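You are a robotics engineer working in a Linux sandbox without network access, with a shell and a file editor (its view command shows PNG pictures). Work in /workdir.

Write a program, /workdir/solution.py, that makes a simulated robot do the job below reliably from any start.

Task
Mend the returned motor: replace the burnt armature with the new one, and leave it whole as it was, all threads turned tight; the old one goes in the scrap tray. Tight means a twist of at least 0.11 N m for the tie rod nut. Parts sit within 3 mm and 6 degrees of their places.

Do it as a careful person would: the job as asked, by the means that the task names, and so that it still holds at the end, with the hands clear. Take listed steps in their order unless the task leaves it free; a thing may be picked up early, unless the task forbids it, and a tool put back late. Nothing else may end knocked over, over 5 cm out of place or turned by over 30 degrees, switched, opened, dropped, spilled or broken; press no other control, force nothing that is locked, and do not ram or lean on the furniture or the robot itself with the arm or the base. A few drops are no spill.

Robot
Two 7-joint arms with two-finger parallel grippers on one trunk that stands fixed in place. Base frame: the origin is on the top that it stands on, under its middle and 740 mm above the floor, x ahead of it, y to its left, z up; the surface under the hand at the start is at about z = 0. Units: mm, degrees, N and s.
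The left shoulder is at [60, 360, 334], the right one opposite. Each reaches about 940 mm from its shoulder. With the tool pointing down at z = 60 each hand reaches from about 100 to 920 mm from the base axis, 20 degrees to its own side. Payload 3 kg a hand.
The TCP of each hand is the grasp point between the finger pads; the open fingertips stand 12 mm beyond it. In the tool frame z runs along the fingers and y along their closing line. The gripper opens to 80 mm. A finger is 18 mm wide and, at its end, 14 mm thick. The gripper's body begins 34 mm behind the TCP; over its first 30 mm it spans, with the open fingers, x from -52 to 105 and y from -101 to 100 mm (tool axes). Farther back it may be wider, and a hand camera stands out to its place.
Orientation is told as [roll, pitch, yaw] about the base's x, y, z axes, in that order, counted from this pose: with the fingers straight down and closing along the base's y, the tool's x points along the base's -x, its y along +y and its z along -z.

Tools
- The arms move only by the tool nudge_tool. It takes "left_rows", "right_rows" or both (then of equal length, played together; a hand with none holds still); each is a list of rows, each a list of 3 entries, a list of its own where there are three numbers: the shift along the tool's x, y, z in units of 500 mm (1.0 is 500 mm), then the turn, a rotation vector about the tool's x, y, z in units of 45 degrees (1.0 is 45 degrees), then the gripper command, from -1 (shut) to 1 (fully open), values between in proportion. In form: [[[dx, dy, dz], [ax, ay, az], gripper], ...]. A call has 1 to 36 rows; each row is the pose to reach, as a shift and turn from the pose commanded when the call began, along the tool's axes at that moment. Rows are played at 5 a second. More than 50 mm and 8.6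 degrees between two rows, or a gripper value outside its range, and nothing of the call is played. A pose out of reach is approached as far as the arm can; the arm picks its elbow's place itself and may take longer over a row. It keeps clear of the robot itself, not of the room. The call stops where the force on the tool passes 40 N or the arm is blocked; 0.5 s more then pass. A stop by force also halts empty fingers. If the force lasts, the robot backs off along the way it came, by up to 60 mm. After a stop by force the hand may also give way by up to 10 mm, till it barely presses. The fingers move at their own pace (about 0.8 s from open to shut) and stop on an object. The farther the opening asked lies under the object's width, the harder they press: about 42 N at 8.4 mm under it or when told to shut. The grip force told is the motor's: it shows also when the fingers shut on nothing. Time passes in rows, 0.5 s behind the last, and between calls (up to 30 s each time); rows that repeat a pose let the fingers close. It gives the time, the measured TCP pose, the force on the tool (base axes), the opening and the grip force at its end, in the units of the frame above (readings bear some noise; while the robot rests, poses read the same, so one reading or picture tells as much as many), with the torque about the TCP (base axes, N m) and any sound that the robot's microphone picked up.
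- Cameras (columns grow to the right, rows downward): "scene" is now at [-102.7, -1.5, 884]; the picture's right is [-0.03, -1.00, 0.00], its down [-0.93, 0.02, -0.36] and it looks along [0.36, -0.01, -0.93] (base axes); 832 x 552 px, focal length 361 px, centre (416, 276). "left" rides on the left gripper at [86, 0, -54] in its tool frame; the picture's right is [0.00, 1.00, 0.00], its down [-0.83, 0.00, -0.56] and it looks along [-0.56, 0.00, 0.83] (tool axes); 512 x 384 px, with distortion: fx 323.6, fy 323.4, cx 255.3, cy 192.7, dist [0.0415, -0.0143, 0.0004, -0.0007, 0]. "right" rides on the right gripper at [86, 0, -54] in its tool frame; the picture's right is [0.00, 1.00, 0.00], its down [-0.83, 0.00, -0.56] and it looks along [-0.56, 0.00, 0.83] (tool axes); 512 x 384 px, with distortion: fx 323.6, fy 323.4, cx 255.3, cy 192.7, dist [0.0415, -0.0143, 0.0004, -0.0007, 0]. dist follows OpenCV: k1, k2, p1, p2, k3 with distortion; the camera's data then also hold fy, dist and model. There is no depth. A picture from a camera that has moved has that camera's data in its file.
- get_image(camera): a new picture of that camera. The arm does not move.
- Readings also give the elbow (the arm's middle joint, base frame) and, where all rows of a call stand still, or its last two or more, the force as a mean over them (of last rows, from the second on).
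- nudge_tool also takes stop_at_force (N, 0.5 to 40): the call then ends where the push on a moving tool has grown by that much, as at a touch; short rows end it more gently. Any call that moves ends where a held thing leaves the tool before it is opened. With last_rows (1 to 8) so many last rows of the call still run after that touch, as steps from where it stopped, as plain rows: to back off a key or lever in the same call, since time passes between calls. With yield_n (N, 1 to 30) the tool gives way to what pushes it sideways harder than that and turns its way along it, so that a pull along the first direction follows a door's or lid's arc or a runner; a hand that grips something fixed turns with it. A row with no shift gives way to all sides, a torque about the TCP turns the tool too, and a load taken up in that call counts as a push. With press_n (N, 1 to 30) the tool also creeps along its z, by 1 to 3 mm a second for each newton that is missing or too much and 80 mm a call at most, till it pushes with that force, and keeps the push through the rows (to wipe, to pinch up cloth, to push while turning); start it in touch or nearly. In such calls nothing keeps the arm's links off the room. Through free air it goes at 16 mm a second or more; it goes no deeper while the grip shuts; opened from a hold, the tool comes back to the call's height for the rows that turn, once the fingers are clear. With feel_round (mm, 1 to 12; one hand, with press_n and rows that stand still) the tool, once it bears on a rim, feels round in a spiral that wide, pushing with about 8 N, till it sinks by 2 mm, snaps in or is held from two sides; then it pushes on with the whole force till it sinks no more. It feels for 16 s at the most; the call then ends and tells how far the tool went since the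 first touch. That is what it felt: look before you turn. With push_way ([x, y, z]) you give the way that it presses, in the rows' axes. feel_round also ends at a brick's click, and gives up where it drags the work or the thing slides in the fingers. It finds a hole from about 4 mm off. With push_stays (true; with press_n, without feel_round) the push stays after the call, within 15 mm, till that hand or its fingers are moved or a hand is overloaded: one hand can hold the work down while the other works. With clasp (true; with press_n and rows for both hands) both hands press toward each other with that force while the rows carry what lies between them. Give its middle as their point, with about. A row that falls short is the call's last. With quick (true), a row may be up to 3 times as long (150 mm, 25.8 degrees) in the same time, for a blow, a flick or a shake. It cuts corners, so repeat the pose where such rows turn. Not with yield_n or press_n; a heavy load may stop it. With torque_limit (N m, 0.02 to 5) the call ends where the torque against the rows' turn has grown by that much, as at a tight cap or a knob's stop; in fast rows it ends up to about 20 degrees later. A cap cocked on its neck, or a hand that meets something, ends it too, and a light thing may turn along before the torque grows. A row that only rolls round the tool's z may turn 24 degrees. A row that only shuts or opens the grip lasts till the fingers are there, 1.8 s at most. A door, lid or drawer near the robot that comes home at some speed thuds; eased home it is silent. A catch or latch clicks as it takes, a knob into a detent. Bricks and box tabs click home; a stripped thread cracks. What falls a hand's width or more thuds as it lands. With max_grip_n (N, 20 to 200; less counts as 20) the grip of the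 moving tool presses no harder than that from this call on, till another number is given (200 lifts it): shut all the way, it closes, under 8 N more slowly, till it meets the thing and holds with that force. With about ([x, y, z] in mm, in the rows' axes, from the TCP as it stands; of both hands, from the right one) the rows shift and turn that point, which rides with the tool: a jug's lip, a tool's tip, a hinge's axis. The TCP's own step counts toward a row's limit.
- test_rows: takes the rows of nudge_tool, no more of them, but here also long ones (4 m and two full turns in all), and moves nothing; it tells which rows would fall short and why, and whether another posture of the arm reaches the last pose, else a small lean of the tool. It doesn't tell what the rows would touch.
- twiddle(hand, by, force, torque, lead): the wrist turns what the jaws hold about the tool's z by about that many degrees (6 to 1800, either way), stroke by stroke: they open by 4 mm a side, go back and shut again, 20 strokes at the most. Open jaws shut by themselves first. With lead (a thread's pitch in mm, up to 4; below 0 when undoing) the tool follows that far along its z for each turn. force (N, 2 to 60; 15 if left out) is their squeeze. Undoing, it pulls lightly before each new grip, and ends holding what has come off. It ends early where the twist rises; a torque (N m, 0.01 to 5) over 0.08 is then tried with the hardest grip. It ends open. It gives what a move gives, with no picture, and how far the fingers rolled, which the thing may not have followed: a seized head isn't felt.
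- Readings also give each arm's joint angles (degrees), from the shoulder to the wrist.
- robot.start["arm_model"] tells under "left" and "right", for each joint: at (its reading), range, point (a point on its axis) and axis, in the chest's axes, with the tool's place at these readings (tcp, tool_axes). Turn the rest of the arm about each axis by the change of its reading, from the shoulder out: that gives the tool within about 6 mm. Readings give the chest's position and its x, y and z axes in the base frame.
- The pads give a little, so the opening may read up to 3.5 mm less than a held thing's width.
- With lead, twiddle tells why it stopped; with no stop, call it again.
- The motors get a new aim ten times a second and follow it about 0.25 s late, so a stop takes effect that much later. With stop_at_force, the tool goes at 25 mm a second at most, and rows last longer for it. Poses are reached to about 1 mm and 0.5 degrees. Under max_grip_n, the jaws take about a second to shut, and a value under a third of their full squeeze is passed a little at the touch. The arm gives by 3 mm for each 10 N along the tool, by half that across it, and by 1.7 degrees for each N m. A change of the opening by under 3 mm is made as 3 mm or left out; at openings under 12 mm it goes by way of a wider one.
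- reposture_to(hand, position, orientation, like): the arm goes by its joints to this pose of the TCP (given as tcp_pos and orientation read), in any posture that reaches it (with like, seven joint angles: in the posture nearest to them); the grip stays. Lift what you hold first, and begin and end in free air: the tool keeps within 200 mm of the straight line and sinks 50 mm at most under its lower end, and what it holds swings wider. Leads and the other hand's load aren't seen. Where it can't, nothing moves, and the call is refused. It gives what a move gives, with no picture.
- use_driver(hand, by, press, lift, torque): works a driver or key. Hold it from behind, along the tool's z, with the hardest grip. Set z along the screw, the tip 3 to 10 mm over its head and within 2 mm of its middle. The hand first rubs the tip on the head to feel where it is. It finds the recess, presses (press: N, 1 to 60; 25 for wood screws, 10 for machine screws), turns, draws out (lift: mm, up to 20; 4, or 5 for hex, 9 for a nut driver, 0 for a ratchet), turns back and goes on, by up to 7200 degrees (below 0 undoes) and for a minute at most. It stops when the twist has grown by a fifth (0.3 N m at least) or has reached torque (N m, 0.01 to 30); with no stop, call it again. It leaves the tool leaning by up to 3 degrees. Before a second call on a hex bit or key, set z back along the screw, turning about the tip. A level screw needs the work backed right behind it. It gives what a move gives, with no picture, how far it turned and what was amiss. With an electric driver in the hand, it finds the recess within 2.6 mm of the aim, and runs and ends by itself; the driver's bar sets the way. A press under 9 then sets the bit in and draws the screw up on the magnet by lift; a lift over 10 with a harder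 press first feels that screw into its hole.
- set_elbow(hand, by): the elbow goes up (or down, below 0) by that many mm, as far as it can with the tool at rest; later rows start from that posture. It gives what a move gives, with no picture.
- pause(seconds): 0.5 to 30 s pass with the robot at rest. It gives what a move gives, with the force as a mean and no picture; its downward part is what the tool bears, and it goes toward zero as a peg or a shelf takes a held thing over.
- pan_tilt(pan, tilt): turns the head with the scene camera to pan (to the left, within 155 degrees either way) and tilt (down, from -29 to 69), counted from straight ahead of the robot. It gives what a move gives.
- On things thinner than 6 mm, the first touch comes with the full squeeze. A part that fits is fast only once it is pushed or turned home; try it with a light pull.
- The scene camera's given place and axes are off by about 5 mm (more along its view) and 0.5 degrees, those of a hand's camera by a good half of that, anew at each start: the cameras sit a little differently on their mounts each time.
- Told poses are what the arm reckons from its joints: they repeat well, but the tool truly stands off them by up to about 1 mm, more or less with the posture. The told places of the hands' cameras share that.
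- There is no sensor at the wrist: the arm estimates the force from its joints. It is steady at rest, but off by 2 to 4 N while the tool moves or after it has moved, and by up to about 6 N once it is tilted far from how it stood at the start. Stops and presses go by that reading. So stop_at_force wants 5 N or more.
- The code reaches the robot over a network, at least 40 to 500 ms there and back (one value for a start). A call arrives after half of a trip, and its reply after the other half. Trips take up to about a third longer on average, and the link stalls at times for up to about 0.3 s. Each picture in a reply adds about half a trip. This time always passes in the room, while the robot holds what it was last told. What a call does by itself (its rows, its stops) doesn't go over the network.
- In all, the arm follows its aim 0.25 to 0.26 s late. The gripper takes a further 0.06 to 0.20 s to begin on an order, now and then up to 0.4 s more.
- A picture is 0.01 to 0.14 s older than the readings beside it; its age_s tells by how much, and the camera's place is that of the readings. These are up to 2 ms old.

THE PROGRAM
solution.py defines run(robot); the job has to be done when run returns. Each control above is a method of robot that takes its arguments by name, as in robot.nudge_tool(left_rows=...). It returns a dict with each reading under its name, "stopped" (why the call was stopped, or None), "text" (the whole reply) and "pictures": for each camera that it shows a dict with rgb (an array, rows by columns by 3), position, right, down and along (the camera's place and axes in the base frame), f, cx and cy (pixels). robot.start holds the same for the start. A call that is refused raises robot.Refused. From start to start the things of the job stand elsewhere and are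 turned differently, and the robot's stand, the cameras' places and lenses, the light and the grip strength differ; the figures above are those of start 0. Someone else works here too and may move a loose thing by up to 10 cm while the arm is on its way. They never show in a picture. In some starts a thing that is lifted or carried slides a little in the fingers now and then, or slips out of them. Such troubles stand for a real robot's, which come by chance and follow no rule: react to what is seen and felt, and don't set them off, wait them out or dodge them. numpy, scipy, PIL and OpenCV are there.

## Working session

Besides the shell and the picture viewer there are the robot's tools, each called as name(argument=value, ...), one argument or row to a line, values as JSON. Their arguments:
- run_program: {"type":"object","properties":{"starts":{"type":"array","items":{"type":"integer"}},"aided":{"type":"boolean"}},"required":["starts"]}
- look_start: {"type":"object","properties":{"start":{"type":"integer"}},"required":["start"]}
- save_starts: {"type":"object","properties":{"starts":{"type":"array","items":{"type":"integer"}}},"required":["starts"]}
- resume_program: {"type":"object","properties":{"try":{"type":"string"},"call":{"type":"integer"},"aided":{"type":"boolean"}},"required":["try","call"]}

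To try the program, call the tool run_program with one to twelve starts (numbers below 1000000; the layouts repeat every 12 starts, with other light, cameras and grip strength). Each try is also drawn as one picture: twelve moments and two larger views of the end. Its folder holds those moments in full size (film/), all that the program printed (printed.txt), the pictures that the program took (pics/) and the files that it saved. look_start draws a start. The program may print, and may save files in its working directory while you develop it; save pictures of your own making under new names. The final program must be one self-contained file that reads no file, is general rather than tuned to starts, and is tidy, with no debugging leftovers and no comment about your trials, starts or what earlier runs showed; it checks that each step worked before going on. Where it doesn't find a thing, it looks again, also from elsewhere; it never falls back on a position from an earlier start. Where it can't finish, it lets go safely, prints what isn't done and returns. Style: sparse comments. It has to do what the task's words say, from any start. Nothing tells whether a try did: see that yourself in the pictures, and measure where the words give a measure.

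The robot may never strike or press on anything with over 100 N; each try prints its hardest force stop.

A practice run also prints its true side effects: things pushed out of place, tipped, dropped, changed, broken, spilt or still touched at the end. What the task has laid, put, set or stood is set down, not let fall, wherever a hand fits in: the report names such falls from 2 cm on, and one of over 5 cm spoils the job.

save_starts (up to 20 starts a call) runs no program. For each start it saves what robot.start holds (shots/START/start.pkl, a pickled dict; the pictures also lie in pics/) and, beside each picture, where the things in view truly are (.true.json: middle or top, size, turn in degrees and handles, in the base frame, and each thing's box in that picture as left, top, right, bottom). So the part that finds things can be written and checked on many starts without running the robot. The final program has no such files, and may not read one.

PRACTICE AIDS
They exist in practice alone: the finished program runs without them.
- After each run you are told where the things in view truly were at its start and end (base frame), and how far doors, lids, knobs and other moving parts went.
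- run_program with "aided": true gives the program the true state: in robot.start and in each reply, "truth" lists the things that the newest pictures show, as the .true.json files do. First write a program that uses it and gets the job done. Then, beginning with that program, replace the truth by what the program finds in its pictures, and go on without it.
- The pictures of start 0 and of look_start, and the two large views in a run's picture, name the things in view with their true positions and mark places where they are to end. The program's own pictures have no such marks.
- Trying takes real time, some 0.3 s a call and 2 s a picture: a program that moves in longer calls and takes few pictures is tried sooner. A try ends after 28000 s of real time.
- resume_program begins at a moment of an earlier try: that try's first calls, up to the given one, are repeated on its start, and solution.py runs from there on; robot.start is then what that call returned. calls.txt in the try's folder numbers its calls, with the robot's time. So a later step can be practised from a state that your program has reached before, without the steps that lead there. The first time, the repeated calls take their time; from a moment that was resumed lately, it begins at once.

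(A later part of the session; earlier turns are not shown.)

```bash
cd /workdir && cat src/2_arm.py
```

```text
class Mishap(Exception):
    """A step went wrong; another go at it may succeed."""


class Slipped(Mishap):
    """The held thing left the fingers."""


# A hand camera's place on its tool, and the way through the middle of the clear part of its picture.
CAMERA, SIGHT = np.array([86.0, 0.0, -54.0]), np.array([-0.42, 0.0, 0.91])


def hand_points(opening):
    """Points on the fingers, body and camera of a hand, in the tool frame."""
    fingers = [[x, side * (opening / 2 + share * width), z]
               for z, width in ((12, 14), (0, 14), (-12, 24), (-24, 38)) for x in (-9, 9)
               for side in (-1, 1) for share in (0, 0.5, 1)]
    body = [[x, y, z] for x in np.linspace(-50, 50, 6) for y in np.linspace(-101, 101, 11) for z in (-35, -100)
            if z == -35 or abs(x) == 50 or abs(y) == 101]
    camera = [[x, y, z] for x in (78, 105) for y in (-25, 0, 25) for z in (-40, -80)]
    return np.array(fingers + body + camera, float)


class Arm:
    """Moves one hand to poses in the base frame, keeping track of the pose last commanded."""

    def __init__(self, rig, name, side):
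        self.rig, self.name, self.side = rig, name, side
        self.base = np.array([60.0, 360.0 * side, 0.0])
        self.rest, self.gate = np.array([10.0, 920.0 * side, 400.0]), np.array([400.0, 460.0 * side, 380.0])
        self.hub = np.array([270.0, -60.0, 330.0]) if side > 0 else self.gate
        self.grip = 1.0
        self.load, self.lost, self.foot, self.skew, self.hang = None, None, None, 0.0, 0.0
        self.camera_shift = np.zeros(3)
        self.resync()

    def reading(self, key):
        return np.array(self.rig.readings[f'{self.name}_{key}'], float)

    @property
    def place(self):
        return self.reading('tcp_pos')

    @property
    def axes(self):
        return Rotation.from_euler('xyz', self.reading('orientation'), degrees=True).as_matrix() @ DOWN_AXES

    @property
    def yaw(self):
        return direction(np.cross(self.axes[:, 1], UP))

    @property
    def gap(self):
        return float(self.reading('finger_gap'))

    @property
    def wrist(self):
        """The last joint's angle off the middle of its range."""
        return self.side * (self.reading('joint angles')[6] + 45)

    def twist(self, place, yaw):
        """About what the wrist reads at this place and yaw, for a hand that points down."""
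        out = np.asarray(place) - self.base
        return wrap(yaw - np.degrees(np.arctan2(out[..., 1], out[..., 0])) + 45 * self.side)

    def ease(self, places, yaw, axes):
        """How far a pose keeps from the limits of the arm's comfortable range."""
        wrist = places - 210 * axes[:, 2] - self.base
        reach = np.hypot(wrist[..., 0], wrist[..., 1])
        stretch = np.hypot(reach, wrist[..., 2] - 334)
        return np.minimum.reduce([reach - 290, 785 - stretch, 135 - abs(self.twist(places, yaw))])

    def can_follow(self, poses):
        reply = self.rig.call('test_rows', **self.rows(poses[::-(len(poses) // 36 + 1)][::-1]))
        return f'{self.name} hand would fall short' not in reply

    def resync(self, mm=0.4, degrees=0.2):
        self.aim, self.aim_axes = self.place, self.axes
        self.doubt = np.diag([mm ** 2] * 3 + [np.radians(degrees) ** 2] * 3)

    def track(self, place, axes, free):
        """Filters the commanded pose, which is never told, from the readings after free moves."""
        carry = np.eye(6)
        carry[:3, 3:] = np.cross(place - self.aim, np.eye(3))
        self.doubt = carry @ self.doubt @ carry.T + np.diag([1e-3] * 3 + [1e-8] * 3)
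        far = np.linalg.norm(place - self.aim) > 8 or np.trace(axes.T @ self.aim_axes) < 2.99
        self.aim, self.aim_axes = place, axes
        if free and far:
            miss = np.r_[self.place - place, Rotation.from_matrix(self.axes @ axes.T).as_rotvec()]
            if np.linalg.norm(miss[:3]) > 5 or np.linalg.norm(miss[3:]) > 0.04:
                self.resync()
                raise Mishap(f'the {self.name} hand fell short of its aim')
            gain = self.doubt @ np.linalg.inv(self.doubt + np.diag([0.3] * 3 + [np.radians(0.3) ** 2] * 3))
            change = gain @ miss
            self.doubt -= gain @ self.doubt
            self.aim, self.aim_axes = place + change[:3], Rotation.from_rotvec(change[3:]).as_matrix() @ axes

    def path(self, place, axes, step, start=None, arc=False, turning=(0, 1)):
        """Poses along a line, or an arc round the arm's base; the hand turns the way that its wrist allows."""
        origin, origin_axes = start or (self.aim, self.aim_axes)
        first, last = (Rotation.from_matrix(a @ DOWN_AXES).as_euler('ZXY', degrees=True) for a in (origin_axes, axes))
        change = wrap(last - first)
        swing = wrap(direction(place - self.base) - direction(origin - self.base))
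        if abs(change[0]) > 10:
            twist = self.wrist + wrap(self.twist(origin, first[0]) - self.wrist)
            change[0] = self.twist(place, last[0]) - twist + swing
        swing *= arc
        way = turn(-swing) @ (place - self.base) + self.base - origin
        length = np.hypot(np.linalg.norm(way), np.radians(swing) * max(apart(p, self.base) for p in (origin, place)))
        count = int(max(length / step, abs(change).sum() / 8 / np.ptp(turning))) + 1
        limit = [max(430, origin[0], place[0]), np.inf, np.inf]
        return [(np.minimum(self.base + turn(share * swing) @ (origin + share * way - self.base), limit),
                 frame(*(first + ramp(share, *turning) * change)[[0, 2, 1]]))
                for share in np.arange(1, count + 1) / count]

    def rows(self, poses):
        back, rows, spin = self.aim_axes.T, [], np.zeros(3)
        for place, axes in poses:
            last, spin = spin, Rotation.from_matrix(back @ axes).as_rotvec(degrees=True)
            if np.linalg.norm(spin - last) > 180:
                spin *= 1 - 360 / np.linalg.norm(spin)
            rows.append([(back @ (place - self.aim) / 500).tolist(), (spin / 45).tolist(), self.grip])
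        return {f'{self.name}_rows': rows}

    def heed(self, stopped, asked_for=False):
        if stopped and 'left the tool' in stopped:
            self.lost, self.load, self.hang = self.load, None, 0.0
            raise Slipped(f'the {self.lost} slipped out of the {self.name} hand')
        if stopped and not asked_for:
            raise Mishap(f'the {self.name} hand met something')
        return stopped

    def play(self, poses, free=True, **options):
        """Tells whether a touch that was asked for ended the move."""
        for i in range(0, len(poses), 36):
            batch = poses[i:i + 36]
            reply = self.rig.call('nudge_tool', **self.rows(batch), **options)
            if self.heed(reply['stopped'], bool(options)):
                return True
            if 'out of reach' in reply['text']:
                self.resync()
            self.track(*batch[-1], free)
        return False

    def move(self, place, axes=None, step=35.0, free=True):
        self.play(self.path(np.array(place, float), self.aim_axes if axes is None else axes, step), free)

    def rise(self, z, step=20.0):
        if z > self.aim[2]:
            self.move(level(self.aim, z), step=step)

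    def roll(self, angle, pitch=0.0, step=22.0, **options):
        """Turns the hand clockwise about its own axis, advancing as on a thread of this pitch."""
        angles = np.linspace(0, angle, int(abs(angle) / step) + 2)[1:]
        return self.play([(self.aim + self.aim_axes[:, 2] * pitch * a / 360, self.aim_axes @ turn(a)) for a in angles],
                         False, **options)

    def swing(self, angle):
        """Turns the arm as a whole about its base."""
        self.play([(self.base + turn(a) @ (self.aim - self.base), turn(a) @ self.aim_axes)
                   for a in np.linspace(0, angle, 25)[1:]])

    def wandered(self):
        """The arm picks its elbow's place itself, and drifts into twisted postures."""
        return abs(self.reading('joint angles')[[2, 4]]).max() > 40

    def reposture(self, place, yaw=None):
        """Goes by the joints to a pose in free air, ending with the elbow above the line to the hand."""
        yaw = -self.twist(place, 0) if yaw is None else yaw
        like = [-self.side * direction(place - self.base), 0, 0, 120, 0, 60, self.side * self.twist(place, yaw) - 45]
        shares = [1.0]
        for _ in range(8):
            angles, share = self.reading('joint angles'), shares.pop()
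            try:
                reply = self.rig.call('reposture_to', hand=self.name, position=place.tolist(),
                                      orientation=[0, 0, float(wrap(yaw))], like=(angles + share * (like - angles)).tolist())
            except Mishap:
                shares += [share, share / 2]
                continue
            self.resync()
            self.heed(reply['stopped'])
            if not shares:
                return
        if apart(self.aim, place) > 10:
            raise Mishap(f'the {self.name} arm finds no way to its station')

    def feel(self, place, force=7.0, step=2.0):
        """Creeps toward a place and tells whether something stopped the hand."""
        return self.play(self.path(np.array(place, float), self.aim_axes, step), False, stop_at_force=force)

    def settle(self, place, axes, point):
        """Brings a point of the tool to a place, coming down anew until the joints' stiction is made up for."""
        aim = place - axes @ point
        for _ in range(6):
            self.play(self.path(aim + 6 * UP, axes, 10) + self.path(aim, axes, 2, (aim + 6 * UP, axes)), False)
            miss = place - self.place - self.axes @ point
            if np.hypot(*miss[:2]) < 0.25:
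                break
            aim = aim + 0.8 * miss

    def jaws(self, opening):
        self.grip = float(np.clip(opening / 40 - 1, -1, 1))
        self.rig.call('nudge_tool', **self.rows([(self.aim, self.aim_axes)]))

    def close_on(self, width, slack=2.5):
        self.jaws(0)
        if not width - 1 - slack < self.gap < width + slack:
            raise Mishap(f'the {self.name} hand closed to {self.gap:.0f} mm on a thing of {width:.0f} mm')

    def hold(self, name, fit):
        """Notes where the foot of the gripped thing lies in the tool frame; the jaws have centred it."""
        self.load, self.skew = name, self.yaw - fit.yaw
        self.foot = self.axes.T @ (fit.place - self.place) * [1, 0, 1]
        self.hang = self.place[2] - fit.place[2]

    def release(self, opening):
        self.jaws(opening)
        self.load, self.hang = None, 0.0

    def twiddle(self, **arguments):
        reply = self.rig.call('twiddle', hand=self.name, **arguments)
        self.grip = -1.0 if self.reading('finger_force') > 5 else min(self.gap / 40 - 1, 1.0)
        return reply['stopped'] or ''

    def look(self):
        picture = self.rig.call('get_image', camera=self.name)['pictures'][self.name]
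        return View(picture, self.axes @ self.camera_shift, CLEAR_ROWS)


class Rig:
    def __init__(self, robot):
        self.robot, self.readings = robot, dict(robot.start)
        self.left, self.right = Arm(self, 'left', 1), Arm(self, 'right', -1)

    def call(self, control, **arguments):
        try:
            reply = getattr(self.robot, control)(**arguments)
        except self.robot.Refused as refusal:
            raise Mishap(f'{control} was refused: {refusal}') from None
        self.readings.update(reply)
        if reply.get('stopped') or control == 'twiddle':
            self.left.resync()
            self.right.resync()
        return reply
```

```bash
cd /workdir && cat src/3_bench.py
```

```text
def box_distance(*beyond):
    """Signed distance to a box, from how far a point lies beyond each pair of its faces."""
    return np.sqrt(sum(np.maximum(b, 0) ** 2 for b in beyond)) + np.minimum(np.maximum.reduce(beyond), 0)


class Grasp(namedtuple('Grasp', 'site width opening yaw pitch roll cost', defaults=[0.0] * 4)):
    """A way to hold a thing; the TCP's site and the hand's yaw are counted in the thing's own frame."""

    def pose(self, place, yaw):
        return place + turn(yaw) @ self.site, frame(yaw + self.yaw, self.pitch, self.roll)


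def armature_grasps():
    """Ways to pick a lying armature out of a tight place; the skew ones straighten it as the jaws shut."""
    grasps = []
    sites = ((0, 30, 20, 0.6, 0), (31, 12.5, 20, 0.7, 4), (-36, 5, 30, 0.95, 8), (47, 5, 30, 0.75, 11))
    for site, width, most_skew, widening, cost in sites:
        for skew in range(-most_skew, most_skew + 1, 10):
            opening = width + 14 + widening * abs(skew)
            for yaw in (skew, skew + 180):
                for pitch, roll in ((0, 0), (0, -12), (0, 12), (-15, 0), (15, 0)):
                    height = 17.5 + abs(roll) / 75 * (opening / 2 + 14) + abs(pitch) / 10
                    grasps.append(Grasp(np.array([site, 0, height]), width, opening, yaw, pitch, roll,
                                        cost + abs(skew) / 8 + abs(roll) / 3 + abs(pitch) / 6))
    return grasps


class Bench:
    """Where the things stand, and how much room they leave."""

    # Each thing's bulk, as boxes of length, width and height.
    BULK = {'motor': [(146, 98, 6), (98, 70, 36), (76, 46, 130)], 'stand': [(104, 40, 36), (148, 22, 7)],
            'tray': [(172, 122, 30)], 'left bin': [(170, 160, 70)], 'right bin': [(170, 160, 70)],
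            'armature': [(112, 8, 19), (72, 14, 22), (36, 30, 30)],
            'shield': [(74, 45, 27)], 'ring': [(74, 44, 12)], 'bearing': [(19, 19, 7)], 'spacer': [(12, 12, 8)],
            'first nut': [(15, 15, 14)], 'second nut': [(15, 15, 14)]}
    UNKNOWN = [(40, 40, 40)]

    def __init__(self):
        self.things = {}

    def room(self, points, without=()):
        """The least distance from the points (last axis but one) to anything on the bench."""
        x, y, z = np.moveaxis(np.float32(points), -1, 0)
        from_bases = np.hypot(x - 60, abs(y) - 360)
        gaps = np.minimum.reduce([np.hypot(x, y) - 55, from_bases - 85, 600 - x,
                                  box_distance(from_bases - 120, 240 - z, z - 430)])
        for name, fit in self.things.items():
            if name in without:
                continue
            c, s, _ = map(float, along(fit.yaw))
            dx, dy = x - float(fit.place[0]), y - float(fit.place[1])
            u, v = c * dx + s * dy, abs(c * dy - s * dx)
            if name == 'leaflet':
                gaps = np.minimum(gaps, box_distance(np.maximum(0.57 * z - 0.82 * u, z - 270), -u, v - 215) - 5)
            else:
                for length, width, height in self.BULK.get(name, self.UNKNOWN):
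                    gaps = np.minimum(gaps, box_distance(abs(u) - length / 2, v - width / 2, z - height))
        return gaps.min(-1)

    def vacant(self, places, name):
        return self.room(places[..., None, :] * [1, 1, 0] + 8 * UP, [name]) > 0

    def hand_room(self, places, axes, opening, without=()):
        return self.room(np.asarray(places)[..., None, :] + hand_points(opening) @ axes.T, without)

    def merit(self, arm, grasp, places, yaw, without=()):
        """Rates a grasp of a thing that lies at these places; below 0 it is too tight or too awkward."""
        tool, axes = grasp.pose(places, yaw)
        ease = arm.ease(tool, yaw + grasp.yaw, axes)
        room = self.hand_room(tool, axes, grasp.opening, without)
        return np.minimum(room, 20) + np.minimum(ease, 15) / 3 - 5 - grasp.cost

    def reaches(self, arm, place, axes):
        poses = self.route(arm, place + 45 * UP, axes)
        return poses is not None and arm.can_follow(poses + [(place, axes)])

    def best_grasp(self, arm, grasps, name):
        fit = self.things[name]
        merits = np.array([self.merit(arm, grasp, fit.place, fit.yaw, [name]) for grasp in grasps])
        for i in np.argsort(-merits, kind='stable')[:8]:
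            if merits[i] > -15 and self.reaches(arm, *grasps[i].pose(fit.place, fit.yaw)):
                return grasps[i]
        raise Mishap(f'the hand has no room to take the {name}')

    def free_spots(self, name, uses, keep_clear=None):
        """Places and turns for a thing, the best first, at which each (arm, grasp) of uses can handle it."""
        grid = np.array([[x, y, 0] for x in range(100, 500, 12) for y in range(-330, 470, 12)], float)
        grid = grid[self.room(grid[:, None] + UP, [name]) > 12]
        length, width, height = np.max(self.BULK[name], 0)
        outline = np.array([[x * length / 2, y * width / 2, 1] for x in np.linspace(-1, 1, 7) for y in (-1, 0, 1)])
        spin = self.room(grid[:, None] + post(115, 190, 190)[:48:2]) - 5
        spin = np.minimum(spin, (np.hypot(grid[:, 0] - 60, grid[:, 1] + 360) - 230) / 3)
        near = np.hypot(*(grid - self.things['motor'].place)[:, :2].T) / 80
        if keep_clear is not None:
            low = keep_clear[keep_clear[:, 2] < height + 10]
            spin = np.minimum(spin, np.linalg.norm((grid[:, None] - low)[..., :2], axis=-1).min(1) - length / 2 - 10)
        yaws, scores = range(0, 360, 30), []
        for yaw in yaws:
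            around = self.room(grid[:, None] + outline @ turn(yaw).T, [name]) - 15
            merits = [self.merit(arm, grasp, grid, yaw, [name]) for arm, grasp in uses]
            scores.append(np.minimum.reduce(merits + [around, spin]) - near)
        return [Fit(scores[k][i], grid[i], yaws[k])
                for k, i in zip(*np.unravel_index(np.argsort(-np.array(scores), None)[:2000], np.shape(scores)))]

    def spin_height(self, place, least):
        """The lowest height at which a hand can turn all the way round over a place, if there is one."""
        for z in least + np.arange(0, 150, 15):
            if min(self.hand_room(level(place, z), frame(yaw), 60) for yaw in range(0, 360, 30)) > 15:
                return z
        return None

    def look_at(self, arm, place, distance, avoid=None):
        """A picture of a place, from as steeply above as the arm allows and if need be from another side."""
        poses = []
        for yaw in range(0, 360, 20):
            for pitch in (25, 10, -5):
                axes = frame(yaw, pitch)
                tool = place - axes @ (CAMERA + distance * SIGHT)
                merit = min(arm.ease(tool, yaw, axes), 50) + 2 * min(self.hand_room(tool, axes, arm.gap), 30)
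                if avoid is None or abs(wrap(yaw - avoid)) > 70:
                    poses.append((merit + pitch / 2 - abs(wrap(yaw - arm.yaw)) / 20, tool, axes))
        self.enter(arm)
        for _, tool, axes in sorted(poses, key=lambda pose: -pose[0])[:12:2]:
            way = self.route(arm, tool, axes)
            if way:
                arm.play(way)
                break
        return arm.look()

    def route(self, arm, place, axes):
        """A way up, across and down, as low as is clear for the hand and what hangs from it; None if none is."""
        points = np.vstack([hand_points(arm.gap), post(38, arm.hang, arm.hang)[:48:4] if arm.hang else np.zeros(3)])
        routes = []
        lowest = min(max(place[2], arm.aim[2]), max(min(place[2], arm.aim[2]), 150))
        for z in np.arange(lowest, max(lowest, 400) + 1, 25):
            start, end = level(arm.aim, max(z, arm.aim[2])), level(place, max(z, place[2]))
            for turning in ((0, 1), (0.5, 1), (0, 0.5), (0.35, 0.65)):
                poses = arm.path(end, axes, 35, (start, arm.aim_axes), True, turning)
                room = self.room(np.array([p + points @ a.T for p, a in poses])).min()
                if start[2] > arm.aim[2] + 1:
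                    poses = arm.path(start, arm.aim_axes, 25) + poses
                if z > place[2] + 1:
                    poses += arm.path(place, axes, 25, poses[-1])
                routes.append((min(room, 25) - z / 100, poses))
        routes.sort(key=lambda route: -route[0])
        return next((poses for merit, poses in routes[:10] if merit > -8 and arm.can_follow(poses)), None)

    def cross(self, arm, place, axes):
        poses = self.route(arm, place, axes)
        if not poses:
            raise Mishap(f'the {arm.name} hand finds no way to its aim')
        arm.play(poses)

    def enter(self, arm):
        """Readies an arm for work on the bench."""
        if apart(arm.aim, arm.rest) < 50:
            arm.reposture(arm.gate)
            if arm.hub is not arm.gate:
                arm.reposture(arm.hub)
        elif arm.wandered():
            self.straighten(arm)

    def straighten(self, arm):
        self.cross(arm, arm.hub, frame(-arm.twist(arm.hub, 0)))
        arm.reposture(arm.hub)

    def travel(self, arm, place, axes):
        if apart(arm.aim, place) > 70:
            self.enter(arm)
        poses = self.route(arm, place, axes)
        if poses:
            arm.play(poses)
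        else:
            self.straighten(arm)
            self.cross(arm, place, axes)

    def retire(self, arm):
        if apart(arm.aim, arm.rest) > 50:
            self.travel(arm, arm.gate, frame(-arm.twist(arm.gate, 0)))
            arm.reposture(arm.rest)
```

```bash
cd /workdir && cat src/4_job.py
```

```text
# hang: from the TCP down to the part's foot; entry, seat: heights of the foot in the motor.
Part = namedtuple('Part', 'shape width hang entry seat')
PARTS = {'ring': Part(RING, 44, 16, 122, 76), 'spacer': Part(SPACER, 12, 14.5, 115, 94),
         'bearing': Part(BEARING, 19, 13.5, 115, 112), 'shield': Part(SHIELD, 45, 22, 115, 88),
         'first nut': Part(NUT, 14.5, 15, 122, 119), 'second nut': Part(NUT, 14.5, 15, 122, 119)}
NUTS = {'first nut': -ROD, 'second nut': ROD}
PITCH, STROKE = 0.7, 260.0
TIGHT = 0.16

# Heights on an armature that stands in the motor.
TIP, CORE, COMMUTATOR_TOP, SHAFT_TOP = 14.0, 59.0, 94.5, 114.7

# The right hand holds an armature upright with the middle of its core at HANDOVER.
HANDOVER = np.array([320.0, 100.0, 350.0])
SIDEWAY = np.array([400.0, -80.0, 380.0])
UPRIGHT = frame(-90, 115)
SIDE = Grasp(CORE_RADIUS * UP - 2 * frame(180, 25)[:, 2], 30, 46, 180, 25)

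HOPS = [np.zeros(3)] + [radius * along(angle + 30 * k) for k, (radius, count) in enumerate(((0.8, 6), (1.6, 10)))
                        for angle in np.arange(count) * 360 / count]


class Job:
    def __init__(self, robot):
        self.rig, self.bench = Rig(robot), Bench()
        self.left, self.right, self.things = self.rig.left, self.rig.right, self.bench.things

    # Looking

    def overview(self, pan=0):
        self.rig.call('pan_tilt', pan=pan, tilt=62)
        return View(self.rig.call('get_image', camera='scene')['pictures']['scene'])

    def survey(self):
        for arm in (self.right, self.left):
            arm.move([min(arm.aim[0], 470), arm.aim[1], max(arm.aim[2], 320)], step=25)
            self.bench.retire(arm)
        middle = np.array([250.0, 0.0, 0.0])
        for pan in (0, 20, -20):
            scene = self.overview(pan)
            leaflet = scene.match(LEAFLET, middle + [120, -100, 0], np.arange(-30, 31, 3.0), 280, 4, 8)
            sights = {'motor': scene.search(MOTOR, middle, 300), 'tray': scene.search(TRAY, middle, 420),
                      'armature': scene.search(ARMATURE, middle, 420),
                      'leaflet': scene.refine(LEAFLET, leaflet.place, leaflet.yaw, 20),
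                      'left bin': scene.match(BIN, middle + [290, 480, 0], [0.0], 220, 4, 8),
                      'right bin': scene.match(BIN, middle - [-290, 580, 0], [0.0], 220, 4, 8)}
            self.things.update({name: fit for name, fit in sights.items()
                                if fit.score > 0.27 and name not in self.things})
            if {'motor', 'tray', 'armature', 'leaflet'} <= set(self.things):
                break
        if 'motor' not in self.things:
            raise Mishap('the motor is not in sight')

        rough = self.things['motor']
        self.bench.enter(self.left)
        self.bench.travel(self.left, level(rough.place, 300), frame(-90))
        view = self.left.look()
        stand = view.search(STAND, rough.place, 300)
        motor = self.calibrate(view.search(MOTOR, rough.place, 40))
        for name, fit in self.things.items():
            self.things[name] = fit._replace(place=fit.place + motor.place - rough.place)
        self.things['motor'] = motor._replace(yaw=wrap(motor.yaw + 90, 180) - 90)
        if stand.score > 0.5:
            self.things['stand'] = stand

    def views(self, arm, place, top):
        """Two pictures with the hand half a turn apart, so that errors of the camera's mount cancel.

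        Where the hand has no room to turn, there is only one.
        """
        z, middle = self.bench.spin_height(place, top + 56), -arm.twist(place, 0)
        if z is None:
            poses = [(level(place, top + height), middle + twist) for height in (60, 100, 150) for twist in range(-120, 121, 15)]
            poses = [max(poses, key=lambda pose: min(self.bench.hand_room(pose[0], frame(pose[1]), arm.gap), 20))]
        else:
            poses = [(level(place, z), middle + twist) for twist in ((90, -90) if arm.wrist > 0 else (-90, 90))]
        for over, yaw in poses:
            self.bench.travel(arm, over, frame(yaw, max(0.0, 27 - np.degrees(np.arctan2(86, over[2] + 54 - top)))))
            yield arm.look()

    def calibrate(self, motor):
        """Finds how the left camera truly sits on its hand, from the motor's known size and height."""
        arm = self.left
        arm.camera_shift = np.zeros(3)
        views = [(view.picture, arm.axes) for view in self.views(arm, motor.place, 129)]
        lifts = np.arange(-10.5, 11, 1.5)
        scores = sum(np.array([view.refine(MOTOR, motor.place + lift * UP, motor.yaw, 14).score for lift in lifts])
                     for view in (View(picture, rows=CLEAR_ROWS) for picture, _ in views))
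        arm.camera_shift[2] = np.interp(summit(scores), np.arange(len(lifts)), lifts)
        for _ in range(2):
            fits = [View(picture, axes @ arm.camera_shift, CLEAR_ROWS).locate(MOTOR, motor, 14) for picture, axes in views]
            motor = mean_fit(fits, MOTOR)
            arm.camera_shift += views[0][1].T @ (motor.place - fits[0].place)
        if motor.score < 0.4:
            raise Mishap('the motor is not where it seemed to be')
        return motor

    def measure(self, arm, shape, guess, reach=8.0):
        top = max(piece[:, 2].max() for _, pieces in shape.layers for piece in pieces)
        fits = []
        for view in self.views(arm, guess.place, guess.place[2] + top):
            fits.append(view.locate(shape, fits[0] if fits else guess, reach))
            if fits[-1].score < SEEN:
                return None
        return mean_fit(fits, shape) if apart(fits[0].place, fits[-1].place) < reach else None

    def sightings(self, arm, name, shape):
        """Looks for a loose thing near its last place, then all over the bench."""
        last = self.things[name]
        others = [np.array([x, y, 0.0]) for x in (170, 330) for y in (-300, -100, 100, 300)]
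        for count, place in enumerate([last.place] * 2 + sorted(others, key=lambda other: apart(other, last.place))):
            view = self.bench.look_at(arm, place, 330, arm.yaw if count == 1 else None)
            fit = view.search(shape, place, 160, lambda places: self.bench.vacant(places, name))
            if fit.score > SEEN:
                yield fit

    def find(self, arm, name, shape):
        for guess in chain([self.things[name]], self.sightings(arm, name, shape)):
            fit = self.measure(arm, shape, guess, 14)
            if fit:
                self.things[name] = fit
                return
        raise Mishap(f'the {name} is not in sight')

    def confirm(self, arm, name, shape):
        fit = self.things[name]
        check = arm.look().refine(shape, fit.place, fit.yaw, 12)
        if check.score < SEEN or apart(check.place, fit.place) > 7:
            raise Mishap(f'the {name} has moved')

    # Handling

    def take(self, arm, name, shape, grasp):
        """Picks a thing off the bench and tells how it sits in the hand."""
        fit = self.things[name]
        place, axes = grasp.pose(fit.place, fit.yaw)
        arm.jaws(grasp.opening)
        self.bench.travel(arm, place + 45 * UP, axes)
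        self.confirm(arm, name, shape)
        if arm.feel(place) and arm.place[2] > place[2] + 2:
            arm.rise(place[2] + 40)
            raise Mishap(f'the hand met something beside the {name}')
        arm.close_on(grasp.width)
        arm.hold(name, self.things.pop(name))
        arm.rise(place[2] + 40, 8)

    def set_down(self, arm, place, axes, opening, slack=5.0):
        self.bench.travel(arm, place + 35 * UP, axes)
        arm.feel(place - 2 * UP)
        if arm.place[2] > place[2] + slack:
            arm.rise(place[2] + 45)
            raise Mishap('something lies in the way')
        arm.release(opening)
        arm.rise(place[2] + 45, 10)

    def spot_for(self, name, uses):
        arm, grasp = uses[0]
        self.bench.enter(arm)
        keep_clear = None
        if name != 'armature' and 'armature' in self.things:
            place, axes = SIDE.pose(*self.things['armature'][1:])
            keep_clear = place + hand_points(SIDE.opening) @ axes.T
        tried = []
        for spot in self.bench.free_spots(name, uses, keep_clear):
            if all(apart(spot.place, other.place) + abs(wrap(spot.yaw - other.yaw)) / 4 > 40 for other in tried):
                if self.bench.reaches(arm, *grasp.pose(spot.place, spot.yaw)):
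                    return spot
                tried.append(spot)
        raise Mishap(f'there is no room for the {name}')

    def park(self, name):
        part = PARTS[name]
        grasp = Grasp(part.hang * UP, part.width, part.width + 16)
        spot = self.spot_for(name, [(self.left, grasp)])
        try:
            self.set_down(self.left, *grasp.pose(spot.place, spot.yaw), self.left.gap + 16, 5 + part.width / 4)
            self.things[name] = spot
        except Slipped:
            self.things[name] = spot._replace(place=level(self.left.place, 0))
            self.left.release(grasp.opening)
            self.left.lost = None
            self.find(self.left, name, part.shape)

    def fetch(self, name):
        part = PARTS[name]
        self.find(self.left, name, part.shape)
        grasps = [Grasp(part.hang * UP, part.width, part.width + 16, yaw) for yaw in range(0, 360, part.shape.period or 30)]
        self.take(self.left, name, part.shape, self.bench.best_grasp(self.left, grasps, name))

    def grip_at(self, place, yaw, width, margin=14):
        arm = self.left
        arm.jaws(width + margin)
        self.bench.travel(arm, place + 35 * UP, frame(yaw))
        if arm.feel(place):
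            arm.rise(place[2] + 35)
            raise Mishap('the fingers met something on their way down')
        arm.close_on(width)

    def rod(self, name):
        motor = self.things['motor']
        return motor.place + NUTS[name] * along(motor.yaw)

    # The spare

    def spare_is_ready(self):
        return self.bench.merit(self.right, SIDE, *self.things['armature'][1:], ['armature']) >= 6

    def ready_spare(self):
        """Sees to it that the right hand can take the new armature by its core."""
        if self.spare_is_ready():
            return
        self.find(self.left, 'armature', ARMATURE)
        if self.spare_is_ready():
            return
        grasp = self.bench.best_grasp(self.left, armature_grasps(), 'armature')
        self.take(self.left, 'armature', ARMATURE, grasp)
        grasp = grasp._replace(yaw=180 * round(grasp.yaw / 180), cost=0)
        spot = self.spot_for('armature', [(self.left, grasp), (self.right, SIDE)])
        self.set_down(self.left, *grasp.pose(spot.place, spot.yaw), grasp.width + 14)
        self.things['armature'] = spot
        self.find(self.left, 'armature', ARMATURE)

    # Taking the motor apart

    def over_nut(self, name, z, twist):
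        return level(self.rod(name), z), frame(twist - self.left.twist(self.rod(name), 0))

    def unscrew(self, name):
        arm = self.left
        arm.jaws(24)
        self.bench.travel(arm, *self.over_nut(name, 160, -STROKE / 2))
        if arm.feel(level(self.rod(name), 130)):
            raise Mishap(f'the fingers did not pass the {name}')
        for _ in range(9):
            arm.close_on(PARTS[name].width)
            arm.roll(-STROKE, PITCH)
            arm.jaws(24)
            arm.roll(STROKE)
        if not any('come off' in arm.twiddle(by=-720, lead=-PITCH, force=40, torque=0.4) for _ in range(6)):
            raise Mishap(f'the {name} does not come off')
        arm.hold(name, Fit(1, arm.place - PARTS[name].hang * UP, 0))
        arm.rise(165, 5)
        self.park(name)

    def lift_shield(self):
        motor, part = self.things['motor'], PARTS['shield']
        self.grip_at(level(motor.place, part.seat + part.hang), motor.yaw, part.width)
        self.left.hold('shield', motor._replace(place=level(motor.place, part.seat)))
        self.left.rise(155, 4)
        self.park('shield')

    def turn_sideways(self):
        arm = self.right
        if apart(arm.aim, arm.rest) > 50:
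            self.bench.travel(arm, arm.gate, frame(-90))
        arm.reposture(arm.gate, -90)
        arm.move(arm.gate, UPRIGHT)

    def present(self):
        """Brings the right hand in from its gate, to the middle of the core at the handover."""
        arm, ahead = self.right, UPRIGHT[:, 2]
        arm.move(SIDEWAY, UPRIGHT, 15)
        arm.move(HANDOVER - 30 * ahead - [0, 60, 0], UPRIGHT, 15)
        arm.move(HANDOVER - 30 * ahead, UPRIGHT, 10)
        if arm.feel(HANDOVER - 2 * ahead):
            raise Mishap('the right hand met something at the handover')

    def withdraw(self):
        arm, ahead = self.right, UPRIGHT[:, 2]
        arm.move(HANDOVER - 30 * ahead, UPRIGHT, 8)
        arm.move(HANDOVER - 30 * ahead - [0, 60, 0], UPRIGHT, 15)
        arm.move(SIDEWAY, UPRIGHT, 15)
        arm.move(arm.gate, UPRIGHT, 15)

    def park_from_handover(self, name):
        self.left.rise(HANDOVER[2] + 120, 8)
        self.withdraw()
        self.right.swing(-70)
        self.park(name)
        self.bench.travel(self.left, self.above_handover(180), frame(-90))
        self.right.swing(70)

    def above_handover(self, height):
        """The place at the handover of what stands at this height in the motor."""
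        return HANDOVER + (height - CORE) * UP

    def hand_over_old(self):
        """The bearing sits tight on the shaft, so armature, spacer and ring come out with it."""
        motor, part = self.things['motor'], PARTS['bearing']
        height = 102 + part.hang
        self.grip_at(level(motor.place, height), motor.yaw, part.width)
        self.left.hold('old armature', motor._replace(place=level(motor.place, TIP)))
        self.left.rise(175, 4)
        self.left.rise(245, 10)
        self.bench.travel(self.left, self.above_handover(height), frame(-90))
        self.right.jaws(52)
        self.turn_sideways()
        self.present()
        self.right.close_on(30)

    def pull_bearing(self):
        arm = self.left
        arm.move(arm.aim + 22 * UP, step=1, free=False)
        arm.hold('bearing', Fit(1, arm.place - PARTS['bearing'].hang * UP, 0))
        self.park_from_handover('bearing')

    def lift_off(self, name, height):
        part, arm = PARTS[name], self.left
        self.present()
        self.grip_at(self.above_handover(height + part.hang), -90, part.width, 0.8 * part.width + 4)
        arm.hold(name, Fit(1, self.above_handover(height), -90))
        if arm.feel(self.above_handover(SHAFT_TOP + part.hang + 8)):
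            raise Mishap(f'the {name} sticks on the shaft')
        self.park_from_handover(name)

    def scrap_old(self):
        arm = self.right
        self.bench.retire(self.left)
        arm.move(arm.gate, frame(-90))
        arm.load, arm.hang = 'old armature', 40
        tray = self.things['tray'] = next(self.sightings(arm, 'tray', TRAY))
        lay = [Grasp(23 * UP, 30, 46, yaw + skew, 14, 0, abs(skew) / 10) for yaw in (0, 180) for skew in range(-40, 41, 20)]
        grasp = self.bench.best_grasp(arm, lay, 'tray')
        place, axes = grasp.pose(tray.place, tray.yaw)
        self.bench.travel(arm, place + 130 * UP, axes)
        self.confirm(arm, 'tray', TRAY)
        self.set_down(arm, place, axes, grasp.opening)
        self.bench.retire(arm)

    # Putting it together

    def measure_rods(self):
        fit = self.measure(self.left, RODS, self.things['motor'])
        if not fit:
            raise Mishap('the tie rods are not in sight')
        self.things['motor'] = fit

    def hand_over_new(self):
        left, right = self.left, self.right
        self.bench.retire(right)
        self.find(left, 'armature', ARMATURE)
        self.ready_spare()
        self.bench.retire(left)
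        self.take(right, 'armature', ARMATURE, SIDE)
        self.turn_sideways()
        self.bench.travel(left, self.above_handover(180), frame(180))
        self.present()
        self.grip_at(self.above_handover(SHAFT_TOP - 3), 180, 5, 24)
        right.release(52)
        left.hold('armature', Fit(1, self.above_handover(TIP), 0))
        left.foot[:2] = 0
        self.withdraw()
        right.move(right.gate, frame(-90))
        self.bench.retire(right)

    def lower_onto(self, place, yaw, entry, seat, slack=1.5):
        """Lowers the held part until it is seated; where it lands on an edge, it tries again close by."""
        arm = self.left
        axes = frame(yaw)
        self.bench.travel(arm, level(place, 140 + arm.hang), axes)
        for hop in HOPS:
            arm.settle(level(place, entry + 2) + hop, axes, arm.foot)
            arm.feel(level(arm.aim, seat + arm.hang - 3), 6, 1.5)
            if arm.place[2] - arm.hang < seat + slack:
                return
            arm.move(level(arm.aim, entry + 4 + arm.hang), step=4, free=False)
        raise Mishap(f'the {arm.load} does not go on')

    def insert_armature(self):
        motor = self.things['motor']
        self.lower_onto(motor.place, motor.yaw, 50, TIP, 4)
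        self.left.release(30)
        self.left.rise(160, 8)

    def fit(self, name):
        part, arm = PARTS[name], self.left
        self.measure_rods()
        self.fetch(name)
        motor = self.things['motor']
        place = self.rod(name) if name in NUTS else motor.place
        yaw = motor.yaw + (wrap(arm.skew, 180) if part.shape.period else 0)
        self.lower_onto(place, yaw, part.entry, part.seat)
        if name == 'bearing':
            arm.feel(level(arm.aim, 100 + arm.hang), 25, 1)
        arm.release(part.width + 12)
        if name == 'bearing':
            self.press_bearing()
        if name in NUTS:
            self.tighten(name)
        arm.rise(160, 8)

    def press_bearing(self):
        arm = self.left
        arm.rise(136, 5)
        arm.jaws(8)
        arm.feel(level(arm.aim, 110), 30, 1)
        if arm.place[2] > 123:
            raise Mishap('the bearing does not go home')

    def tighten(self, name):
        arm = self.left
        arm.move(*self.over_nut(name, 134, STROKE / 2), free=False)
        for _ in range(14):
            arm.close_on(PARTS[name].width)
            met = arm.roll(STROKE, PITCH, torque_limit=0.06)
            if met:
                break
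            arm.jaws(24)
            arm.roll(-STROKE)
        arm.twiddle(by=360, lead=PITCH, force=40, torque=TIGHT)

    def plan_bench(self):
        self.ready_spare()
        for name in ('ring', 'shield'):
            self.things[name] = self.spot_for(name, [(self.left, Grasp(PARTS[name].hang * UP, 44, 60))])

    def recover(self):
        for arm in (self.left, self.right):
            if arm.lost:
                self.things[arm.lost] = Fit(0, level(arm.place, 0), 0)
                arm.lost = None
                arm.release(30)
        if self.left.load in PARTS:
            self.left.rise(165, 5)
            self.park(self.left.load)

    def finale(self):
        self.measure_rods()
        self.bench.retire(self.left)

    def steps(self):
        return [('find the things', self.survey), ('lay the new armature ready', self.plan_bench),
                ('take off the first nut', lambda: self.unscrew('first nut')),
                ('take off the second nut', lambda: self.unscrew('second nut')),
                ('take off the end shield', self.lift_shield),
                ('take out the old armature', self.hand_over_old),
                ('pull the bearing', self.pull_bearing),
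                ('take off the spacer', lambda: self.lift_off('spacer', 94)),
                ('take off the brush ring', lambda: self.lift_off('ring', 72)),
                ('scrap the old armature', self.scrap_old),
                ('measure the rods', self.measure_rods),
                ('take the new armature', self.hand_over_new),
                ('put in the new armature', self.insert_armature),
                *[(f'fit the {name}', lambda name=name: self.fit(name))
                  for name in ('ring', 'spacer', 'bearing', 'shield', 'second nut', 'first nut')],
                ('clear the hands', self.finale)]


def run(robot):
    job = Job(robot)
    for what, step in job.steps():
        for attempt in range(3):
            try:
                if attempt:
                    job.recover()
                step()
                break
            except Mishap as mishap:
                print(f'Trouble at "{what}": {mishap}')
                if attempt == 2 or 'armature' in f'{job.left.load}{job.right.load}':
                    raise
```

```bash
cd /workdir && cat dev/tail.py dev/build.py dev/show.sh dev/brief.sh dev/off.py; ls runs | tail -12; nproc
```

```text
# ---- dev tail ----
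import pickle, base64, functools, traceback, time as _time
np.set_printoptions(suppress=True, precision=2, linewidth=250)
LOG = open('log.txt', 'w')
DEPTH = [0]


def log(*a):
    print(' ' * DEPTH[0], *a, file=LOG, flush=True)


def short(v):
    if isinstance(v, Fit):
        return 'Fit(%.2f %s %.1f)' % (v.score, v.place, v.yaw)
    if isinstance(v, Shape):
        return next((k for k, s in globals().items() if s is v), 'shape')
    if isinstance(v, Arm):
        return v.name[0].upper()
    if isinstance(v, Grasp):
        return 'Grasp(%s %s)' % (v.site, np.array(v[1:]))
    if isinstance(v, np.ndarray) and v.shape == (3, 3):
        return 'ypr%s' % Rotation.from_matrix(v @ DOWN_AXES).as_euler('ZXY', degrees=True)[[0, 2, 1]].round(1)
    if isinstance(v, (list, tuple)) and len(v) > 4:
        return '[%d]' % len(v)
    if isinstance(v, (list, tuple)):
        return '(' + ' '.join(map(short, v)) + ')'
    if isinstance(v, (float, np.floating)):
        return '%.2f' % v
    if isinstance(v, (View, Job, Bench)):
        return ''
    return str(v)


def state(a):
    return '| #%d t%.0f p%s %s e%s F%s T%.2f gap %.1f/%.0f j%s' % (CALLS[0], a.rig.readings['time_s'], a.place, short(a.axes), a.place - a.aim, a.reading('wrist_force'), a.reading('torque')[2], a.gap, a.reading('finger_force'), a.reading('joint angles')[[0, 2, 4, 6]].astype(int))


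def spy(cls, names, before=False):
    for n in names.split():
        if not hasattr(cls, n):
            continue
        def make(f, n=n):
            @functools.wraps(f)
            def g(self, *a, **k):
                head = '%s%s(%s)' % (short(self) + '.' if cls is Arm else '', n, ' '.join([short(x) for x in a] + ['%s=%s' % (x, short(y)) for x, y in k.items()]))
                if before:
                    log('>', head)
                    DEPTH[0] += 1
                try:
                    r = f(self, *a, **k)
                except Mishap as m:
                    log('!!', head, m, state(self) if cls is Arm else '')
                    raise
                finally:
                    if before:
                        DEPTH[0] -= 1
                if not before or r is not None:
                    log(head if not before else '< ' + n, '->', short(r), state(self) if cls is Arm else '')
                if n in TRUTH_AFTER:
                    truth()
                return r
            return g
        setattr(cls, n, make(getattr(cls, n)))


CALLS = [0]
LAST = {}
SHOWN = {}
TRUTH_AFTER = {'look'}


def truth():
    for t in LAST.get('truth', []):
        if any(n in t['name'] for n in ('leaflet', 'bin')):
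            continue
        c = t.get('centre') or t.get('top')
        line = '%s %s yaw %s tilt %s' % (t['name'], c, t.get('yaw'), t.get('tilt'))
        if line not in SHOWN:
            SHOWN[line] = 1
            log('      truth', line)


_call = Rig.call


def call(self, control, **arguments):
    CALLS[0] += 1
    r = _call(self, control, **arguments)
    LAST.update(r)
    if control == 'twiddle':
        log('   TWIDDLE', r['text'][:700].replace('\n', ' / '))
    if r.get('stopped'):
        log('   STOP #%d' % CALLS[0], control, r['stopped'][:150])
    odd = {k: v for k, v in r.items() if not k.startswith(('left_', 'right_', 'left j', 'right j', 'chest', 'head', 'time', 'text', 'truth', 'pict', 'stop', 'taken', 'every row'))}
    if odd:
        log('   odd #%d' % CALLS[0], str(odd)[:260])
    return r


Rig.call = call
spy(Arm, 'feel settle close_on release twiddle look reposture hold roll')
spy(View, 'locate search')
spy(Bench, 'best_grasp reaches')
spy(Job, ' '.join(n for n in vars(Job) if not n.startswith('_') and n not in ('steps', 'rod', 'above_handover', 'views', 'attempt', 'sightings', 'spare_is_ready', 'over_nut', 'overview') and callable(getattr(Job, n))), True)

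_steps, _init, _run = Job.steps, Job.__init__, run
ARM_KEYS = 'aim aim_axes doubt grip load foot skew hang camera_shift'.split()


def dump(job):
    plain = lambda v: ('Fit', tuple(v)) if isinstance(v, Fit) else v
    return dict(calls=CALLS[0], things={k: tuple(v) for k, v in job.things.items()},
                arms=[{k: getattr(a, k) for k in ARM_KEYS if hasattr(a, k)} for a in (job.left, job.right)],
                rest={k: plain(v) for k, v in vars(job).items() if k not in ('rig', 'bench', 'left', 'right', 'things')})


def steps(self):
    out, states = [], {}
    for i, (what, step) in enumerate(_steps(self)):
        def go(i=i, what=what, step=step):
            log('==== STEP', i, what, 'after call', CALLS[0], 't', self.rig.readings['time_s'])
            if i not in states:
                states[i] = pickle.dumps(dump(self))
                pickle.dump(states, open('states.pkl', 'wb'))
            return step()
        if FIRST <= i <= FINAL:
            out.append((what, go))
    return out


def init(self, robot):
    _init(self, robot)
    JOB.append(self)
    if STATE:
        s = pickle.loads(base64.b64decode(STATE))
        CALLS[0] = s['calls']
        self.things.update({k: Fit(*v) for k, v in s['things'].items()})
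        for a, d in zip((self.left, self.right), s['arms']):
            vars(a).update(d)
        vars(self).update({k: Fit(*v[1]) if isinstance(v, tuple) and v[:1] == ('Fit',) else v for k, v in s['rest'].items()})


JOB = []
Job.steps, Job.__init__ = steps, init


def run(robot):
    try:
        _run(robot)
        log('==== END calls', CALLS[0], 't', LAST.get('time_s'))
    except Exception:
        log('==== CRASH', traceback.format_exc())
        print('CRASH', traceback.format_exc()[-300:])
        for cam in ('left', 'right', 'scene'):
            JOB[0].rig.call('get_image', camera=cam)
            truth()
# usage: build.py [final] | [first=N] [last=N] [from=RUN] [extra=FILE]
import sys, glob, pickle, base64
opt = dict(a.split('=') if '=' in a else (a, 1) for a in sys.argv[1:])
s = ''.join(open(f).read() for f in sorted(glob.glob('/workdir/src/*.py')))
if 'final' not in opt:
    first, state = int(opt.get('first', 0)), ''
    if 'from' in opt:
        run = glob.glob('/workdir/runs/%s*' % opt['from'])[0]
        raw = pickle.load(open(run + '/states.pkl', 'rb'))[first]
        state = base64.b64encode(raw).decode()
        print('resume', run.split('/')[-1], 'call', pickle.loads(raw)['calls'])
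    s += '\n\nFIRST, FINAL, STATE = %d, %d, %r\n' % (first, int(opt.get('last', 99)), state)
    if 'extra' in opt:
        s += open(opt['extra']).read()
    s += open('/workdir/dev/tail.py').read()
compile(s, 'solution.py', 'exec')
open('/workdir/solution.py', 'w').write(s)
print(len(s.split('\n')), 'lines')
#!/bin/bash
# usage: show.sh RUNPREFIX [FROMSTEP] [TOSTEP] [width]
f=$(ls -d /workdir/runs/$1* | head -1)/log.txt
awk -v a=${2:-0} -v b=${3:-99} '/==== STEP/{s=$3} s>=a && s<=b' $f | grep -v "odd #\|fall short\|reaches(\|^  File\|^    [a-z_]*[ (]\?.*\^\^\|~~" | sed 's/ -> None//; s/the force on the tool changed by as much.*/touch/' | cut -c1-${4:-190}
#!/bin/bash
# usage: brief.sh RUNPREFIX [FROM] [TO] [width]
/workdir/dev/show.sh $1 ${2:-0} ${3:-99} 900 | grep -v "reposture(\[\|locate(\|\.look()\|truth \(scrap\|burnt\)\|> measure\|> find\|> confirm\|> take\|best_grasp\|\.hold(\|> fetch\|STOP.*touch\|> spot_for\|> set_down\|> grip_at\|> present\|> withdraw" | sed 's/ypr\[[^]]*\] e\[[^]]*\]//; s/ j\[.*//; s/  */ /g' | cut -c1-${4:-150}
import json, glob, numpy as np
exec(''.join(open(f).read() for f in sorted(glob.glob('/workdir/src/*.py'))))
np.set_printoptions(suppress=True, precision=1, linewidth=200)
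T = json.load(open('/workdir/dev/things.json'))
class FakeArm(Arm):
    def __init__(self, name, side):
        self.name, self.side = name, side
        self.base = np.array([60.0, 360.0 * side, 0.0])
L, R = FakeArm('left', 1), FakeArm('right', -1)
def layout(k):
    b = Bench()
    b.things.update({n: Fit(1, np.array(p, float), y) for n, (p, y) in T[str(k)].items()})
    b.things['left bin'] = Fit(1, np.array([545., 520, 0]), 0); b.things['right bin'] = Fit(1, np.array([545., -520, 0]), 0)
    return b
023_start0
024_start0
025_start0
026_start0
027_start0
028_start0
029_start0
030_start11
030_start2
030_start3
030_start7
031_start7
2
```

```bash
cd /workdir && ls runs/031_start7 | head -20; ls runs/031_start7/pics | tail -12; sh dev/brief.sh 031_start7 | tail -60
```

```text
calls.txt
film
film.png
log.txt
pics
printed.txt
solution.py
states.pkl
586_left.json
586_left.png
589_left.json
589_left.png
592_left.json
592_left.png
593_left.json
593_left.png
594_right.json
594_right.png
595_scene.json
595_scene.png
 ==== STEP 15 fit the bearing after call 445 t 983.9
 > fit(bearing)
 truth motor housing [209.0, 50.0, 76.0] yaw -90.0 tilt 0
 truth new armature [209.0, 50.0, 64.0] yaw 164.0 tilt 0
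 truth brush ring [209.0, 50.0, 82.0] yaw -90.0 tilt 0
 truth brass spacer [209.0, 50.0, 98.0] yaw -91.0 tilt 0
 truth rear bearing [317.0, -271.0, 4.0] yaw 120.0 tilt 0
 truth end shield [173.0, -102.0, 14.0] yaw -60.0 tilt 0
 truth tie rod nut [304.0, -31.0, 7.0] yaw -32.0 tilt 0
 truth tie rod nut [341.0, -199.0, 7.0] yaw -33.0 tilt 0
 < measure -> Fit(0.76 [209.09 50.8 0. ] -89.9) 
 < measure -> Fit(0.63 [ 316.26 -270.57 0. ] 120.0) 
 L.feel([ 316.26 -270.57 13.5 ]) -> False | #467 t1019 p[ 316.3 -271. 13.7] F[0.6 4.2 0.9] T0.08 gap 35.1/0
 L.close_on(19) | #468 t1020 p[ 316.3 -270.9 13.7] F[0.4 4. 1.2] T0.11 gap 17.1/39
 > lower_onto([209.09 50.8 0. ] -89.92 115 112)
 L.settle([209.09 50.8 117. ] ypr[-89.9 0. 0. ] [ 0.28 0. 13.7 ]) | #477 t1037 p[209.1 50.5 130.6] F[0.7 3.1 1.2] T0.10 gap 17.1/39
 L.feel([209.38 50.97 122.7 ] 6 1.50) -> True | #478 t1039 p[209.2 50.1 126.1] F[0. 2.8 1.8] T0.11 gap 17.1/38
 L.feel([209.2 50.1 113.7] 25 1) -> False | #479 t1042 p[210.3 48.3 120.4] F[ 1.2 3.9 19. ] T0.07 gap 17.1/39
 L.release(31) | #480 t1044 p[210.3 48.3 120.2] F[0.8 3.3 1.1] T0.15 gap 31.0/0
 > press_bearing()
 L.feel([209.16 50.47 110. ] 30 1) -> True | #483 t1053 p[209.8 49.3 121.2] F[-0.4 1.7 3.8] T0.18 gap 8.4/0
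 ==== STEP 16 fit the shield after call 484 t 1054.3
 > fit(shield)
 truth motor housing [210.0, 50.0, 76.0] yaw -90.0 tilt 0
 truth brass spacer [210.0, 49.0, 98.0] yaw -91.0 tilt 0
 truth rear bearing [209.0, 49.0, 105.0] yaw 90.0 tilt 1
 < measure -> Fit(0.77 [209.04 50.26 0. ] -89.9) 
 < measure -> Fit(0.92 [ 172.47 -101.97 0. ] 300.2) 
 L.feel([ 172.47 -101.97 22. ]) -> False | #506 t1090 p[ 172.6 -101.8 22.7] F[-0.4 2.7 0.5] T0.11 gap 61.2/0
 L.close_on(45) | #507 t1092 p[ 172.4 -101.7 22.7] F[-0.6 2.9 0.7] T0.11 gap 44.4/39
 > lower_onto([209.04 50.26 0. ] -89.99 115 88)
 L.settle([209.04 50.26 117. ] ypr[-90. 0. 0.] [-0.27 -0. 22.7 ]) | #513 t1103 p[209.2 50.4 139.8] F[1. 1.6 1. ] T0.16 gap 44.4/39
 L.feel([208.66 50.89 107.7 ] 6 1.50) -> True | #514 t1108 p[208.8 50.6 110.8] F[0.4 2.6 0.4] T0.05 gap 44.4/39
 L.release(57) | #515 t1109 p[208.8 50.6 110.7] F[0.5 2.7 0.3] T0.05 gap 57.4/0
 ==== STEP 17 fit the second nut after call 516 t 1111.3
 > fit(second nut)
 truth end shield [209.0, 50.0, 102.0] yaw -90.0 tilt 0
 !! measure_rods() the tie rods are not in sight 
 !! fit(second nut) the tie rods are not in sight 
 > recover()
 ==== STEP 17 fit the second nut after call 522 t 1120.6
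 > fit(second nut)
 !! measure_rods() the tie rods are not in sight 
 !! fit(second nut) the tie rods are not in sight 
 > recover()
 ==== STEP 17 fit the second nut after call 528 t 1128.2
 > fit(second nut)
 !! measure_rods() the tie rods are not in sight 
 !! fit(second nut) the tie rods are not in sight 
 ==== CRASH Traceback (most recent call last):
 _run(robot)
 step()
 return step()
 *[(f'fit the {name}', lambda name=name: self.fit(name))
 r = f(self, *a, **k)
 self.measure_rods()
 r = f(self, *a, **k)
 raise Mishap('the tie rods are not in sight')
<run_path>.Mishap: the tie rods are not in sight
```

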